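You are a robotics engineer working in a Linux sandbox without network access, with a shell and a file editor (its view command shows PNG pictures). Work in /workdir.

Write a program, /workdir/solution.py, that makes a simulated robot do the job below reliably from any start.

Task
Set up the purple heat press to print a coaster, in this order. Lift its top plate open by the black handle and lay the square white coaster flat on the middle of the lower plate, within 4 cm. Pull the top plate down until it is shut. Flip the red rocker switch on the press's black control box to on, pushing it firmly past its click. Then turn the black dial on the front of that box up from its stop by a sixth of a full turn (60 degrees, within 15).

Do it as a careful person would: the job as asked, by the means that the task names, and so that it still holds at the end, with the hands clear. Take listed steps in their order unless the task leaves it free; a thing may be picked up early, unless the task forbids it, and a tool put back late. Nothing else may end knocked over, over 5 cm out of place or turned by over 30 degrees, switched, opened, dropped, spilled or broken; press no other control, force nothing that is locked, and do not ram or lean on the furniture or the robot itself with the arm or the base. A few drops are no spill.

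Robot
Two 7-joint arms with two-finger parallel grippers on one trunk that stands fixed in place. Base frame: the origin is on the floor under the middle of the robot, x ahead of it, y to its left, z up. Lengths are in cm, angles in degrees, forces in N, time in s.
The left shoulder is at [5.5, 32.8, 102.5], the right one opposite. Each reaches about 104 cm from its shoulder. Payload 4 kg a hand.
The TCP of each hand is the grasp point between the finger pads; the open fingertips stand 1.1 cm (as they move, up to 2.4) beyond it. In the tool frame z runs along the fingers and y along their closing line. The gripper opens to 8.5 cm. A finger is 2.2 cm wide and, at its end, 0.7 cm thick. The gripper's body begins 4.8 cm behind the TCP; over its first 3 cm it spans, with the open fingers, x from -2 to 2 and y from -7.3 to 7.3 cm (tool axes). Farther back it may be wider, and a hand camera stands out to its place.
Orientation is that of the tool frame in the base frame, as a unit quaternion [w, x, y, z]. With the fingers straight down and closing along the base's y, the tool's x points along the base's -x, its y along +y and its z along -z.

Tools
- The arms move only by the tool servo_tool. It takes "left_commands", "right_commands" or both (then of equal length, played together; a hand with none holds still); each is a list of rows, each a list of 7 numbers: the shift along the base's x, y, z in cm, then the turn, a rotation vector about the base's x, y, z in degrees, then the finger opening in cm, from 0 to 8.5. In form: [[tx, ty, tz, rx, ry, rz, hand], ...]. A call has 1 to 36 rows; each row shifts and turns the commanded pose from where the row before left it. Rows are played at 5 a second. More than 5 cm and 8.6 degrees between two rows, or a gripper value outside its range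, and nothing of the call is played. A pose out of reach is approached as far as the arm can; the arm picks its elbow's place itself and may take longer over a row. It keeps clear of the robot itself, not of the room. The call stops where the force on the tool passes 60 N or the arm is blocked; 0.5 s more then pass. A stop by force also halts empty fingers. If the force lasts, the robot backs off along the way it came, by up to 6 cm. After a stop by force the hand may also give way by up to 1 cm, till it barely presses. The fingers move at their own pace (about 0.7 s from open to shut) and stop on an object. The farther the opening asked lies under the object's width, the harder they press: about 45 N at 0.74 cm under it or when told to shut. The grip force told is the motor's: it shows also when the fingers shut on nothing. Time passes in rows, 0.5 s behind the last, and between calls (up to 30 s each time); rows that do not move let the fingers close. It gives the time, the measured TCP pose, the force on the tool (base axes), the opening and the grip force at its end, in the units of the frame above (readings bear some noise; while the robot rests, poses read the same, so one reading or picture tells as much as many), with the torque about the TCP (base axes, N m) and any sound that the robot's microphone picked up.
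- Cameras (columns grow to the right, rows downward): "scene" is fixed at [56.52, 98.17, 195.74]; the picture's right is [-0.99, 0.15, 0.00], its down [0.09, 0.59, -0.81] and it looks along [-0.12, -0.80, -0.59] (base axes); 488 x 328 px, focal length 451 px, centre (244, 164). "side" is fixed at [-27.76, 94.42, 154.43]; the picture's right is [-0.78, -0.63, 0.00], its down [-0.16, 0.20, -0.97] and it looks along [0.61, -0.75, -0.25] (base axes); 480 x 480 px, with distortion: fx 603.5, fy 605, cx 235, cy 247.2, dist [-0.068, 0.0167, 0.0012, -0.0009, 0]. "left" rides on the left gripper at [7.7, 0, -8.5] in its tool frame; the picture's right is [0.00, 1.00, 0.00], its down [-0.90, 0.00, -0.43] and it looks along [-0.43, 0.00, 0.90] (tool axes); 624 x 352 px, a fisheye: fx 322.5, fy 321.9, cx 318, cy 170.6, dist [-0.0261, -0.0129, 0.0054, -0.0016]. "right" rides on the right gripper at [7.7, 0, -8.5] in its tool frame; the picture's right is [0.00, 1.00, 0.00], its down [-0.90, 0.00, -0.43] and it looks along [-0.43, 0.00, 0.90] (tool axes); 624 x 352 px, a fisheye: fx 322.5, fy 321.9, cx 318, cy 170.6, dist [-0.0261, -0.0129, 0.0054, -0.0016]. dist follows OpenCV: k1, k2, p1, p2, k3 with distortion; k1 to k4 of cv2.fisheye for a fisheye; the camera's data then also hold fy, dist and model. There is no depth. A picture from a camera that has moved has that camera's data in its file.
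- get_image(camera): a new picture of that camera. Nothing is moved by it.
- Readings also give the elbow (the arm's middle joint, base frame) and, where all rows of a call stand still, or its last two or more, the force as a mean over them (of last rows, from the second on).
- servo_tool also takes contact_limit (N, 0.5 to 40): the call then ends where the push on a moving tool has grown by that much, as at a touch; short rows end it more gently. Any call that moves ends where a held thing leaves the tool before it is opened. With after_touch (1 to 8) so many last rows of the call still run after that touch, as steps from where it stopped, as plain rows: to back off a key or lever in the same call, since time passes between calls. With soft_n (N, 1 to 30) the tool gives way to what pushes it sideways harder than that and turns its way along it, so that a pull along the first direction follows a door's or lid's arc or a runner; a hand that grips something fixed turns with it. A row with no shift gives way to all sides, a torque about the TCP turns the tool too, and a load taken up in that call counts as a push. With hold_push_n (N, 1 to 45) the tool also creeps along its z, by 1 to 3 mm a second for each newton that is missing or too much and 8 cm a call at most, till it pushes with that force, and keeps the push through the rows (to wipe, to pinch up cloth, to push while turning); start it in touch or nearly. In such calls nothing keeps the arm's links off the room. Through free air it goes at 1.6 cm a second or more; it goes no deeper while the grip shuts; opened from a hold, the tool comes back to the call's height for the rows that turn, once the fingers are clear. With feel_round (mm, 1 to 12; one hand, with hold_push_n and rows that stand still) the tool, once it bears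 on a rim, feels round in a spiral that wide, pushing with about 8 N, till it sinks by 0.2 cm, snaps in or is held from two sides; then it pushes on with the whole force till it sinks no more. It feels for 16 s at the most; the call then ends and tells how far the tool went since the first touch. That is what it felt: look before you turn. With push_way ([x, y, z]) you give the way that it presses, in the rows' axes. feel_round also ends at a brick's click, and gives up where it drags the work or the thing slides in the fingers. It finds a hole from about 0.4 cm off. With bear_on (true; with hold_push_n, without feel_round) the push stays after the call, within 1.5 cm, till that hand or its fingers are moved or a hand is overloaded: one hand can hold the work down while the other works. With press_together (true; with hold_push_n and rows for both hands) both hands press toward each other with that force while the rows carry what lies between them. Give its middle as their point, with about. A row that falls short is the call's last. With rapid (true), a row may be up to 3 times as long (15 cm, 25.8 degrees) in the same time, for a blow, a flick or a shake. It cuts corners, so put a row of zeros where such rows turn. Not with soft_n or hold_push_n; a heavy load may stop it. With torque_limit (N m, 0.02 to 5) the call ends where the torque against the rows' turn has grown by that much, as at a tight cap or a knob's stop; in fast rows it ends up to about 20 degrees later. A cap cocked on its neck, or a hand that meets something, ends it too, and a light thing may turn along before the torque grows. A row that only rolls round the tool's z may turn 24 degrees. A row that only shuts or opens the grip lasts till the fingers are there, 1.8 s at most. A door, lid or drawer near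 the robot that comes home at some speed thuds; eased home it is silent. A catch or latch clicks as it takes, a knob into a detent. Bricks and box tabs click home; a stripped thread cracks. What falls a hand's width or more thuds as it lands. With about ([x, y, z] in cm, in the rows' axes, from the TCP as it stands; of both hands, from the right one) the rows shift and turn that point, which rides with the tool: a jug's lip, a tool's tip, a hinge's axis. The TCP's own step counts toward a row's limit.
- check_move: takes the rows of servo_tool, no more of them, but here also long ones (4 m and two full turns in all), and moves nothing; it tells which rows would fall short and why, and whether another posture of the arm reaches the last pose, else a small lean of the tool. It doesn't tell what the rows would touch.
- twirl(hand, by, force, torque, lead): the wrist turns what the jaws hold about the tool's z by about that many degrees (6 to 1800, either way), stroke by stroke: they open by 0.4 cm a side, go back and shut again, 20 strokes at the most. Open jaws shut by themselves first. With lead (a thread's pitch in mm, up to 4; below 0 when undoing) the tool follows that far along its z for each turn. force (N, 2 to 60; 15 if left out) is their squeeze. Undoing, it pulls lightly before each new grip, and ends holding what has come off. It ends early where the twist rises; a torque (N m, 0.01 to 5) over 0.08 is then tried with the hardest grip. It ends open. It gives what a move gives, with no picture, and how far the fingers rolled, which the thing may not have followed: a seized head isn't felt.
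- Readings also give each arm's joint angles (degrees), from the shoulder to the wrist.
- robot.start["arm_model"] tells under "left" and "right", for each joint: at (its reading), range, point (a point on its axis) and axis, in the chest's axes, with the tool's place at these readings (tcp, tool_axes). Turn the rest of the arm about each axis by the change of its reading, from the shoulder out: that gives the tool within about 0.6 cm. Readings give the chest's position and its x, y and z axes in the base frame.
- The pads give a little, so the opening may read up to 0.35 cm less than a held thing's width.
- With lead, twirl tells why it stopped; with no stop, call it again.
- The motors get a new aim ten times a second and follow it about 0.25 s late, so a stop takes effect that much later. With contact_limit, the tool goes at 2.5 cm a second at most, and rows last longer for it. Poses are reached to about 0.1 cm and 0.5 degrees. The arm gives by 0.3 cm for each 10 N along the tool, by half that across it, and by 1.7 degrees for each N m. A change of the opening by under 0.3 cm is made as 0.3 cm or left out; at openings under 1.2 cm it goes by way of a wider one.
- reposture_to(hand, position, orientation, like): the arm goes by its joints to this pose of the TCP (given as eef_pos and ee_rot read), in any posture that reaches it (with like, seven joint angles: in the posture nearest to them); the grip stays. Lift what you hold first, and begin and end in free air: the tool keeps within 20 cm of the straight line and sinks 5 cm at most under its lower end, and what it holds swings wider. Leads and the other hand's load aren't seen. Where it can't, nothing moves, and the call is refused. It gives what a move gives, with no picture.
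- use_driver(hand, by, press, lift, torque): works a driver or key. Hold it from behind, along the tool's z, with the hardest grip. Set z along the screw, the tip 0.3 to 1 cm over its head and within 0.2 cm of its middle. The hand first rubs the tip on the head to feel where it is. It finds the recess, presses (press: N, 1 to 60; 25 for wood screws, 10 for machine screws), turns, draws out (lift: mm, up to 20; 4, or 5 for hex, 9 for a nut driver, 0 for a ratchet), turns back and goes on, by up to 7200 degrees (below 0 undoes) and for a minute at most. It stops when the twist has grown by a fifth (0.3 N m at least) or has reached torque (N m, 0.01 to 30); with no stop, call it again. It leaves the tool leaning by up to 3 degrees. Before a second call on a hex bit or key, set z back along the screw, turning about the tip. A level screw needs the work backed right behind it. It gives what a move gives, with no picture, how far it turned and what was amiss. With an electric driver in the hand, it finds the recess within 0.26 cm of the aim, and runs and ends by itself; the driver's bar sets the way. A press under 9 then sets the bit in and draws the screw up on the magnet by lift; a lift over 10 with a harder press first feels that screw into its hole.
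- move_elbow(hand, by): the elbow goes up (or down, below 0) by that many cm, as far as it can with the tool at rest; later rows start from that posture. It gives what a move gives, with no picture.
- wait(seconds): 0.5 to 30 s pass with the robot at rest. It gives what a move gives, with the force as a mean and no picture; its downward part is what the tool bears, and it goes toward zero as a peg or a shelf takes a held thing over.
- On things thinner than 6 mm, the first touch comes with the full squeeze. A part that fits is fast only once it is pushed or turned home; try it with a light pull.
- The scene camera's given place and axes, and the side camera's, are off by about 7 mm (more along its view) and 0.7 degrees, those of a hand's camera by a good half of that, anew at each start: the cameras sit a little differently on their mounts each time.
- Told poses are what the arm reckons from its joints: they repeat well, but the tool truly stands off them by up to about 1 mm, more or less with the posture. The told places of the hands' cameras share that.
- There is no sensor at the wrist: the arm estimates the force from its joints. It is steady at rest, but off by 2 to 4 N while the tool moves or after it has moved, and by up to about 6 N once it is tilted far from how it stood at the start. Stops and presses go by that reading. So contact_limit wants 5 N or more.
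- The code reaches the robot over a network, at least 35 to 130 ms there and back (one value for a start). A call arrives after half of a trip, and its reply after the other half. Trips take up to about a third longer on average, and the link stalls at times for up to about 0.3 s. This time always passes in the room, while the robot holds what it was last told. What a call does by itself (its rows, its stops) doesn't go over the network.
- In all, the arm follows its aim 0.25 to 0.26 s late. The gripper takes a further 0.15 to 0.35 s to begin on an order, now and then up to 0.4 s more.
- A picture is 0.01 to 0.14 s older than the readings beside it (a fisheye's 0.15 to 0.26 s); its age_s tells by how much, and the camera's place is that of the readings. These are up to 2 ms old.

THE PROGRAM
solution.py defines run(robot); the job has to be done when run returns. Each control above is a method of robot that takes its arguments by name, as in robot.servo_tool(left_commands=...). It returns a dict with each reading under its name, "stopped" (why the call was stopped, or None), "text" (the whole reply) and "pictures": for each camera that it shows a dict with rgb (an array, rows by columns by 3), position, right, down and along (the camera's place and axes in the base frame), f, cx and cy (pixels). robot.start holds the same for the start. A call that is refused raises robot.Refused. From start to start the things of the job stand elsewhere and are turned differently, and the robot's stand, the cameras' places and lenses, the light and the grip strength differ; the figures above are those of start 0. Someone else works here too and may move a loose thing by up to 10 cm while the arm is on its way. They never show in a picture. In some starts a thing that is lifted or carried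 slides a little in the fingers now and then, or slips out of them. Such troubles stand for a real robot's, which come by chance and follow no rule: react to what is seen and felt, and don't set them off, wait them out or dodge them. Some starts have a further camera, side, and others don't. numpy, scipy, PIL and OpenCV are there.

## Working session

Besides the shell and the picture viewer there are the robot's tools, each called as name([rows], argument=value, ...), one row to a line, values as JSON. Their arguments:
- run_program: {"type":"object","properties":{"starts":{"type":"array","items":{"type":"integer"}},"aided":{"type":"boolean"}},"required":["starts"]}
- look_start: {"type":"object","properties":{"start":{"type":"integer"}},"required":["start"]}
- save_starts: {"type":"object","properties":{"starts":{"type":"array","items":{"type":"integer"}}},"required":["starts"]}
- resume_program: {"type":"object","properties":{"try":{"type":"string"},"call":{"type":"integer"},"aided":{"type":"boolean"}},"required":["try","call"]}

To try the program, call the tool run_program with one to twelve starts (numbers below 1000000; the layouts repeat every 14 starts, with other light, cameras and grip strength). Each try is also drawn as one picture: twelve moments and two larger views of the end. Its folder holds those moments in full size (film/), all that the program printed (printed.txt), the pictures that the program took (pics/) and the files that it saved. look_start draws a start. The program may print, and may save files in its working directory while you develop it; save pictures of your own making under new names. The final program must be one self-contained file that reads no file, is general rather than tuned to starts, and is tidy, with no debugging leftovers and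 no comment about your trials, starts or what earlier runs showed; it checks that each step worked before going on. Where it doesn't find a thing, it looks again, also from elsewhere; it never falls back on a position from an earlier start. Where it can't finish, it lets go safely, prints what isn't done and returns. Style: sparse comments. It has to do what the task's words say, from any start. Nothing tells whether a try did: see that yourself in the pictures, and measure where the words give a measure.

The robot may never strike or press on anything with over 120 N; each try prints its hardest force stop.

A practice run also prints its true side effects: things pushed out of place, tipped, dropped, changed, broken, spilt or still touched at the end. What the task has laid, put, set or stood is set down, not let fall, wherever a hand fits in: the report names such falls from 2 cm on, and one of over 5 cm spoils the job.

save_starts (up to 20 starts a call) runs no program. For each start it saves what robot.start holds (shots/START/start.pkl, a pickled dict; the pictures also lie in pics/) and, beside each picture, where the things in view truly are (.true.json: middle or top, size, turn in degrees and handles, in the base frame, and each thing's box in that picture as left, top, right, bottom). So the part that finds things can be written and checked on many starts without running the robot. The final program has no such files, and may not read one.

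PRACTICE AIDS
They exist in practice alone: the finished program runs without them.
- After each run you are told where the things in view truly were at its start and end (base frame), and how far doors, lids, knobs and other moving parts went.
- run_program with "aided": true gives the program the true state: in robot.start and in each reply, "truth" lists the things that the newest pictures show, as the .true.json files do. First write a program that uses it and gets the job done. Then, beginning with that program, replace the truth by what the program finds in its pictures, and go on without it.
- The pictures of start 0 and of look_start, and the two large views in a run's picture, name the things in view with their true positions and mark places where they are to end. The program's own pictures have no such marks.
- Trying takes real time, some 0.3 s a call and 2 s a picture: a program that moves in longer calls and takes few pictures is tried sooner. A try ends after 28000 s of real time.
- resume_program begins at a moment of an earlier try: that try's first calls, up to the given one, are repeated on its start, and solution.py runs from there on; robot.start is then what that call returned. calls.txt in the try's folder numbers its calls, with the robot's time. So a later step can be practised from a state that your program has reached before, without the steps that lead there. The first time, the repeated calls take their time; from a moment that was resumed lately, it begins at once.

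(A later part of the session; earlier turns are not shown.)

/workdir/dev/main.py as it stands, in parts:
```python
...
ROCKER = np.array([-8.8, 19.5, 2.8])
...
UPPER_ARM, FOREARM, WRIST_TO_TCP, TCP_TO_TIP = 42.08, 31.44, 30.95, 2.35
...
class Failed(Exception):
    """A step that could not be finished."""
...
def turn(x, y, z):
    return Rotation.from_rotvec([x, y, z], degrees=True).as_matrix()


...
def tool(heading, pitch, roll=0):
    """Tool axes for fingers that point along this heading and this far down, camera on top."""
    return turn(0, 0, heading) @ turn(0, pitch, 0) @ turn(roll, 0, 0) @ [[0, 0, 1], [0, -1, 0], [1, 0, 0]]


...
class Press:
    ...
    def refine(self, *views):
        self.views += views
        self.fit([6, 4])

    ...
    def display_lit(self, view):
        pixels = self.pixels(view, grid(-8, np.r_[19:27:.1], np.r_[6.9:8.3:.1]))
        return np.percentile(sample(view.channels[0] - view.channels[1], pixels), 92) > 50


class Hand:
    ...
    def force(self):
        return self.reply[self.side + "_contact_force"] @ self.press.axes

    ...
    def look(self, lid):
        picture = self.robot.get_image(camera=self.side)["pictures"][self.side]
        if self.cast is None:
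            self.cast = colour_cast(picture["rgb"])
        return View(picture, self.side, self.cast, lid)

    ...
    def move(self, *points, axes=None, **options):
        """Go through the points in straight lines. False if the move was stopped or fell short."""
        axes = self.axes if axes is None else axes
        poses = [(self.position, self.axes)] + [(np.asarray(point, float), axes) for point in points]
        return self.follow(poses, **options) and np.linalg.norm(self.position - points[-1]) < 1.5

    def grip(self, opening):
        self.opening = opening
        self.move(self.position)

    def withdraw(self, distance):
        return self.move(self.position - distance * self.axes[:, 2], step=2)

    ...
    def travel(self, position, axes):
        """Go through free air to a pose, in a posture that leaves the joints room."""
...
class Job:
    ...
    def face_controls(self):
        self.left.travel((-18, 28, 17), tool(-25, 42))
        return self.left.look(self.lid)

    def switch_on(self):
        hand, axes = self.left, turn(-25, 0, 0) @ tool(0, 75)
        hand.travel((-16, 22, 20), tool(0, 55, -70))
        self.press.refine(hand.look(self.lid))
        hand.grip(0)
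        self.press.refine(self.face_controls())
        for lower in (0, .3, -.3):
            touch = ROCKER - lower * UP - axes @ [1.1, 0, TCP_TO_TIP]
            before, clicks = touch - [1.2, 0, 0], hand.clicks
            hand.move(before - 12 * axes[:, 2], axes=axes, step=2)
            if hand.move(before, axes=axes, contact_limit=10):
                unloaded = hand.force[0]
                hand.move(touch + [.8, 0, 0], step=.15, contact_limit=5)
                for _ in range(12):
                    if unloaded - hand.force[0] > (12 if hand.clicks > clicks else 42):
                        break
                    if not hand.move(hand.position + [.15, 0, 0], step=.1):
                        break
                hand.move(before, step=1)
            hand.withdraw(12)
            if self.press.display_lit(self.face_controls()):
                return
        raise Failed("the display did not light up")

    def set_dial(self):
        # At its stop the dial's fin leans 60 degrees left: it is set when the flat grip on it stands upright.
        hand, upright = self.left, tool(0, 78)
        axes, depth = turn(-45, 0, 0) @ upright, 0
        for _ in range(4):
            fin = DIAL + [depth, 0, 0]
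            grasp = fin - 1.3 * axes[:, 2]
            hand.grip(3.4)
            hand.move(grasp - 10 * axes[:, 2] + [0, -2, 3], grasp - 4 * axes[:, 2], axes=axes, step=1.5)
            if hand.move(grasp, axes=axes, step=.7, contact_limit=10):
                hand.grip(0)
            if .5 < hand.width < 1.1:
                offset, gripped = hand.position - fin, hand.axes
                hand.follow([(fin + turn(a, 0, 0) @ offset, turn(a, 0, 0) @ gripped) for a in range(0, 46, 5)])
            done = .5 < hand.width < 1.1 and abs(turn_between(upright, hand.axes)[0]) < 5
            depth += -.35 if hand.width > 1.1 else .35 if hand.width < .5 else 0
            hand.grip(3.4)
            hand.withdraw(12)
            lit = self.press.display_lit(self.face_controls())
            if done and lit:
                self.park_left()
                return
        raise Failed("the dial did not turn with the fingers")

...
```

```bash
cd /workdir; cut -c1-175 runs/014_start8/log.txt
```

```text
1 survey l ser t2 [ 35.39  33.61 127.96] f [1 1 0] w 8.51 q [ 98  -8  87  62   9 118 172]
2 survey r ser t5 [ 35.32 -33.47 128.  ] f [-1  0 -1] w 8.51 q [-56   8 -67  59   8 118 173]
3 survey l rep t12 [ 37.98  34.02 128.03] f [0 1 0] w 8.51 q [-58 -15   3 109 -64  96  98]
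4 survey PIC left
5 survey r rep t18 [ 37.98 -33.98 128.01] f [ 2  3 -1] w 8.51 q [-60 -14   2 109 -64  97  98]
6 survey PIC right
      search (array([57.06, -9.57, 90.55,  0.39]), [166, 95])
7 survey l rep t21 [-19.98  33.98  25.94] f [-2  1 -1] w 8.51 q [-22 -24   2 121 -46  65  77]
8 survey PIC left
      refine (array([57.16, -9.82, 90.44,  0.41]), 162)
9 survey/park_left l rep t25 [-24.05  48.05  35.95] f [-3  0 -2] w 8.51 q [-89   8 -20 111 -63 118 126]
10 survey r rep t26 [-21.99 -21.94  31.93] f [ 3  1 -1] w 8.51 q [-55 -18   1 112 -54  93  97]
11 survey PIC right
      refine (array([57.07, -9.87, 90.38,  0.35]), 82)
      bench_edge -27.85000000000126
12 open_lid/take_handle r ser t28 [-21.87 -21.94  32.02] f [ 3  1 -1] w 5.52 q [-55 -18   1 112 -54  93  97]
13 open_lid/take_handle r rep t39 [-17.    -1.94  34.8 ] f [ 0  1 -1] w 5.52 q [  20    1  -14   71    3   90 -122]
14 open_lid/take_handle PIC right
      refine (array([ 57.08, -10.14,  90.19,   0.13]), 72)
15 open_lid/take_handle r ser t41 [-11.7   -0.86  27.18] f [0 2 0] w 5.52 q [  19    6  -13   80    3   76 -120]
16 open_lid/take_handle r ser t44 [-9.89  0.08 21.02] f [0 0 1] w 5.52 q [  19    9  -13   88    4   65 -121]
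17 open_lid/take_handle r ser t46 [-9.98  0.07 20.97] f [-4  1  0] w 2.16 q [  19    9  -13   88    4   65 -121]
18 open_lid/swing_lid r ser t54 [-0.37  0.06 35.26] f [-9  0 -2] w 2.16 q [  20   13  -11   62   11   74 -118]
19 open_lid/swing_lid r ser t56 [ 6.67  0.02 39.07] f [-8  0 -3] w 2.16 q [  21   17   -9   55   14   68 -116]
20 open_lid/leave_handle r ser t58 [ 6.68  0.02 39.08] f [ 0  1 -1] w 5.01 q [  21   17   -9   55   14   68 -116]
21 open_lid/leave_handle r ser t59 [ 3.13 -0.7  43.8 ] f [ 2  1 -1] w 5.01 q [  22   14   -9   51   14   74 -115]
22 leave_handle/watch PIC left
      lid_angle 50.0
23 open_lid/leave_handle r ser t61 [-10.44  -1.26  45.49] f [ 1  2 -1] w 5.01 q [  27   -2  -12   66   18   78 -124]
24 open_lid r ser t62 [-10.4   -1.24  45.5 ] f [2 2 0] w 3.0 q [  27   -2  -12   65   18   78 -124]
25 open_lid r rep t73 [-27.95 -12.02  28.01] f [ 2  1 -1] w 3.0 q [-32 -32   0 118 -44  83  78]
26 open_lid PIC right
      refine (array([ 57.13, -10.01,  90.08,   0.02]), 81)
27 place_coaster/find_coaster PIC right
      best_square 0.96 [-19.8   22.8    0.25]
      best_square 0.05 [-9.8  15.8   9.45]
28 slide_to_edge/slide r rep t79 [-22.84  18.19  17.07] f [ 1  1 -1] w 3.0 q [ 51   8  -2 100  -4  44   8]
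29 slide_to_edge/slide PIC right
      best_square 0.94 [-19.8   22.6    0.25]
30 slide_to_edge/slide r ser t81 [-19.93  23.05   7.13] f [1 3 0] w 3.0 q [ 54  21   0 103  -5  28  10]
31 slide_to_edge/slide r ser t84 [-19.87  22.99   3.05] f [1 2 2] w 3.0 q [ 53  24  -1 107  -6  21  11] stopped in row 16 (right hand): the force on the tool changed by as muc
32 slide_to_edge/slide PIC right
      best_square 0.58 [-19.81  22.41   0.25]
33 slide_to_edge/slide r ser t86 [-21.22  23.49   3.03] f [4 1 5] w 3.0 q [ 57  24   0 108  -5  20   8]
34 slide_to_edge/slide PIC right
      best_square 0.58 [-20.96  22.91   0.25]
35 slide_to_edge/slide r ser t90 [-21.62   8.23   3.01] f [ 0  7 10] w 3.05 q [ 21  12 -22 127 -18  14  35]
36 slide_to_edge/slide PIC right
      best_square 0.59 [-21.35   7.65   0.25]
37 slide_to_edge/slide r ser t94 [-21.72  -7.55   3.  ] f [0 6 8] w 3.05 q [-25   4 -34 137 -44  29  90]
38 slide_to_edge/slide PIC right
      best_square 0.57 [-21.65  -8.13   0.25]
39 slide_to_edge/slide r ser t98 [-21.46 -22.66   3.01] f [1 4 7] w 3.0 q [-46   8 -18 132 -38  46 116]
40 slide_to_edge/slide PIC right
      best_square 0.56 [-21.4  -22.84   0.25]
41 slide_to_edge/slide r ser t100 [-21.37 -26.11   3.  ] f [2 6 8] w 3.0 q [-49  10 -15 129 -35  49 119]
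42 slide_to_edge/slide r ser t101 [-23.83 -30.17  13.93] f [ 2  2 -3] w 3.0 q [-54   0  -9 115 -28  75 115]
43 place_coaster/find_coaster PIC right
      best_square 0.91 [-21.6  -26.     0.25]
      best_square 0.00 [-14.   -15.8    9.45]
44 place_coaster/carry r rep t105 [-26.93 -37.35   8.24] f [4 6 1] w 3.0 q [-75  53   0 108 -41 105  77]
45 place_coaster/carry r ser t106 [-26.36 -36.32   0.21] f [5 5 2] w 3.0 q [-75  64   0 107 -41  97  84]
46 place_coaster/carry r ser t109 [-23.94 -31.02   0.32] f [5 2 1] w 3.0 q [-71  63  -3 115 -45  90  86]
47 place_coaster/carry r ser t111 [-23.94 -31.03   0.31] f [5 2 1] w 0.48 q [-71  63  -3 115 -45  90  86]
48 place_coaster/carry r ser t115 [ -6.07 -17.9   11.92] f [ 4  2 -1] w 0.48 q [-48  47 -17 117 -76  82  71]
49 place_coaster/carry r ser t118 [ -6.03 -17.96   9.37] f [4 3 2] w 0.48 q [-47  51 -16 116 -75  81  74] stopped in row 12 (right hand): the force on the tool changed by as m
50 place_coaster/carry r ser t119 [ -6.03 -17.96   9.37] f [4 3 2] w 3.0 q [-47  51 -16 116 -75  81  74]
51 place_coaster/carry r ser t121 [ -8.97 -24.36   9.3 ] f [4 4 1] w 3.0 q [-54  51 -12 113 -67  88  71]
52 place_coaster/carry r ser t122 [-10.99 -24.33  16.35] f [3 4 0] w 3.0 q [-57  41 -13 116 -67  92  64]
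53 place_coaster/carry r rep t125 [ -9.99 -26.92  21.05] f [ 2  3 -2] w 3.0 q [-41  10  -1 104 -51  78 112]
54 place_coaster/find_coaster PIC right
      best_square 0.51 [-1.2  -9.6   0.25]
      best_square 0.99 [ -3.6  -13.     9.45]
55 place_coaster/slide r rep t127 [-11.26 -21.31  21.04] f [ 2  0 -2] w 3.0 q [-38   4  -4 111 -53  73 109]
56 place_coaster/slide PIC right
      best_square 0.98 [ -3.6  -12.8    9.45]
57 place_coaster/slide r ser t129 [ -4.15 -13.26  16.04] f [1 2 0] w 3.0 q [-22  12  -7 112 -60  55 108]
58 place_coaster/slide r ser t133 [ -4.15 -13.3   12.01] f [2 2 0] w 3.0 q [-23  16  -8 116 -65  50 116] stopped in row 17 (right hand): the force on the tool changed by as mu
59 place_coaster/slide PIC right
      best_square 0.57 [ -3.52 -13.11   9.45]
60 place_coaster/slide r ser t136 [-0.61 -0.42 12.  ] f [ 1 -2 10] w 3.0 q [ -7  19 -15 112 -71  33 107]
61 place_coaster/slide r ser t138 [-6.33 -6.57 18.65] f [ 2  4 -2] w 3.0 q [-14   6  -9 114 -60  49  98]
62 place_coaster/find_coaster PIC right
      best_square 0.53 [0.4  3.6  0.25]
      best_square 0.90 [-0.4  -0.    9.45]
63 place_coaster r ser t140 [-20.01 -10.03  21.93] f [4 2 0] w 3.0 q [-21 -15   0 126 -54  66  98]
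64 shut_lid/take_handle r ser t142 [-19.99 -10.02  21.93] f [4 1 0] w 5.49 q [-21 -15   0 126 -54  66  98]
65 shut_lid/take_handle r rep t154 [-10.36  -1.06  45.63] f [ 1  1 -1] w 5.49 q [  32   -1   -8   65   19   78 -124]
66 shut_lid/take_handle PIC right
      refine (array([57.15, -9.98, 90.03,  0.01]), 65)
67 shut_lid/take_handle r ser t156 [ 2.92 -0.89 44.14] f [ 0  1 -1] w 5.49 q [  26   13   -3   51   12   74 -114]
68 shut_lid/take_handle r ser t159 [ 7.16  0.02 39.34] f [0 1 0] w 5.49 q [  24   17   -3   56   12   66 -114]
69 shut_lid/take_handle r ser t160 [ 6.97  0.04 39.14] f [-4 -2  1] w 2.13 q [  24   17   -3   56   12   66 -115]
70 shut_lid/coaster_centred PIC left
      best_square 0.94 [-0.2  -0.2   9.45]
71 shut_lid/swing_lid r ser t168 [-8.53  0.01 24.02] f [3 0 4] w 2.35 q [  25    9   -5   82    2   69 -119]
72 shut_lid/swing_lid r ser t172 [-9.83  0.03 20.52] f [4 0 2] w 2.35 q [  26    8   -5   90    3   62 -121] heard: click
73 shut_lid/leave_handle r ser t175 [-9.89  0.07 20.47] f [ 0  2 -1] w 5.01 q [  26    9   -5   89    3   64 -120]
74 shut_lid/leave_handle r ser t176 [-11.7   -0.78  26.09] f [-1  1  0] w 5.01 q [  26    6   -5   82    2   73 -120]
75 leave_handle/watch PIC left
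      lid_angle 0.5
76 shut_lid/leave_handle r ser t178 [-16.99  -1.86  35.07] f [ 1  1 -2] w 5.01 q [  27    1   -6   71    3   90 -122]
77 shut_lid/park_right r rep t190 [-24.05 -27.    37.95] f [ 3  4 -2] w 5.01 q [-74 -15   4 110 -62 108 104]
78 switch_on l rep t203 [-16.04  22.02  19.94] f [2 1 0] w 8.51 q [  47   -4   -3  111   33   54 -135]
79 switch_on PIC left
      refine (array([57.16, -9.94, 89.94,  0.23]), 142)
80 switch_on l ser t205 [-15.95  22.05  20.05] f [2 1 1] w 0.0 q [  47   -4   -3  111   33   54 -135]
81 switch_on/face_controls l rep t213 [-17.98  28.03  17.07] f [-1  1  0] w 0.0 q [ 26 -20   2 137  -1  16   2]
82 switch_on/face_controls PIC left
      refine (array([57.16, -9.94, 89.95,  0.24]), 132)
83 switch_on l ser t215 [-14.78  25.2   15.05] f [0 1 0] w 0.0 q [ 26  -1  15 114 -27  49   0]
84 switch_on l ser t221 [-11.75  20.33   4.57] f [ 0  2 -2] w 0.0 q [ 26  14  10 120 -42  31  13]
85 switch_on l ser t224 [-10.32  20.34   4.55] f [-1  1 -2] w 0.0 q [ 25  15  10 118 -43  32  15] heard: click stopped in row 12 (left hand): the force on the tool changed by 
86 switch_on l ser t225 [-10.32  20.34   4.55] f [-2  2 -1] w 0.0 q [ 25  16  10 118 -43  32  15]
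87 switch_on l ser t226 [-10.31  20.35   4.56] f [-6  1  0] w 0.0 q [ 24  16  10 117 -43  33  15]
88 switch_on l ser t227 [-10.3   20.35   4.56] f [-7  2  1] w 0.0 q [ 24  16  10 117 -43  33  14]
89 switch_on l ser t228 [-10.3   20.35   4.57] f [-9  3  1] w 0.0 q [ 24  16  10 117 -43  33  14]
90 switch_on l ser t228 [-10.28  20.36   4.57] f [-12   3   3] w 0.0 q [ 24  16  10 117 -43  34  14]
91 switch_on l ser t229 [-11.    20.29   4.56] f [ 0  2 -2] w 0.0 q [ 25  15   9 119 -43  32  14]
92 switch_on l ser t231 [-14.06  25.26  15.08] f [1 0 0] w 0.0 q [ 24   0  14 113 -28  50   2]
93 switch_on/face_controls l rep t234 [-17.98  27.99  17.05] f [0 0 0] w 0.0 q [ 24 -21   1 138  -4  15   5]
94 switch_on/face_controls PIC left
      display_lit True
95 set_dial l ser t235 [-17.97  27.99  17.05] f [-1  1  0] w 3.39 q [ 24 -20   1 137  -4  16   5]
96 set_dial l ser t239 [-11.43  28.86   7.4 ] f [0 0 1] w 3.39 q [ 34  28  63 122 -71  80  61]
97 set_dial l ser t241 [-10.67  26.1    4.73] f [-1  1  1] w 3.39 q [ 35  31  60 124 -77  78  63]
98 set_dial l ser t242 [-10.68  26.13   4.77] f [-1  2  2] w 0.76 q [ 35  31  60 124 -77  78  63]
99 set_dial l ser t245 [-10.63  25.22   5.2 ] f [2 4 2] w 0.76 q [ 81  37  83 108 -42  60  16] heard: click
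100 set_dial l ser t246 [-10.66  25.12   5.2 ] f [1 1 2] w 3.44 q [ 81  37  83 108 -42  60  16]
101 set_dial l ser t248 [-13.16  25.18  16.9 ] f [ 3 -1  0] w 3.44 q [ 93  30  98  97 -31  76   8]
102 set_dial/face_controls l rep t253 [-18.02  28.05  16.98] f [-1 -1  0] w 3.44 q [ 25 -21   1 138  -1  15   2]
103 set_dial/face_controls PIC left
      display_lit True
104 set_dial/park_left l rep t260 [-23.97  47.95  36.04] f [-1  1 -2] w 3.44 q [-86   8 -17 111 -62 118 127]
```

View /workdir/runs/014_start8/film.png

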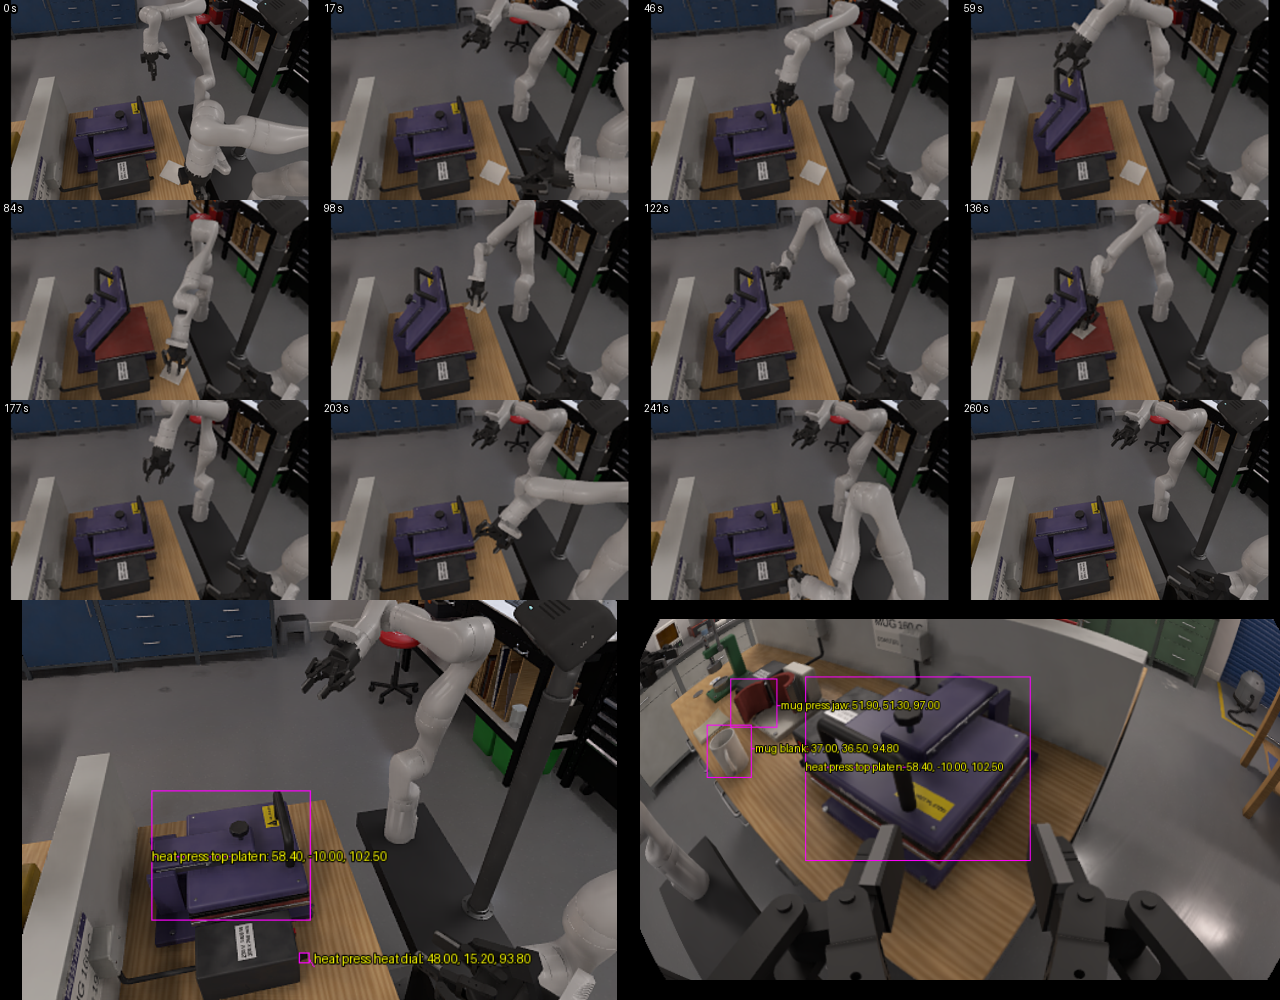

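```bash
cd /workdir/dev; python3 - <<'E'
s=open('main.py').read()
a=s.index('    def switch_on'); b=s.index('    def set_dial')
s=s[:a]+'''    def push_past_click(self):
        """Push straight ahead until a click is heard and the push is firm, then ease off."""
        hand, clicks, unloaded, depth = self.left, self.left.clicks, self.left.force[0], 0
        hand.move(hand.position + [2, 0, 0], step=.15, contact_limit=5)
        while depth < 3.5 and unloaded - hand.force[0] < (12 if hand.clicks > clicks else 42):
            depth += .2
            if not hand.move(hand.position + [.2, 0, 0], step=.15):
                break
        hand.move(hand.position - [depth + 1.2, 0, 0], step=1)

    def switch_on(self):
        hand, axes = self.left, turn(-25, 0, 0) @ tool(0, 75)
        hand.travel((-16, 22, 20), tool(0, 55, -70))
        self.press.refine(hand.look(self.lid))
        hand.grip(0)
        self.press.refine(self.face_controls())
        for raised in (0, -.3, .3):
            before = ROCKER + [-1.2, 0, raised] - axes @ [1.1, 0, TCP_TO_TIP]
            if hand.move(before - 12 * axes[:, 2], axes=axes, step=2) and hand.move(before, contact_limit=10):
                self.push_past_click()
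            hand.withdraw(12)
            if self.press.display_lit(self.face_controls()):
                return
        raise Failed("the display did not light up")

'''+s[b:]
open('main.py','w').write(s)
E
cat main.py wrap.py > ../solution.py
```

```text
(no output)
```

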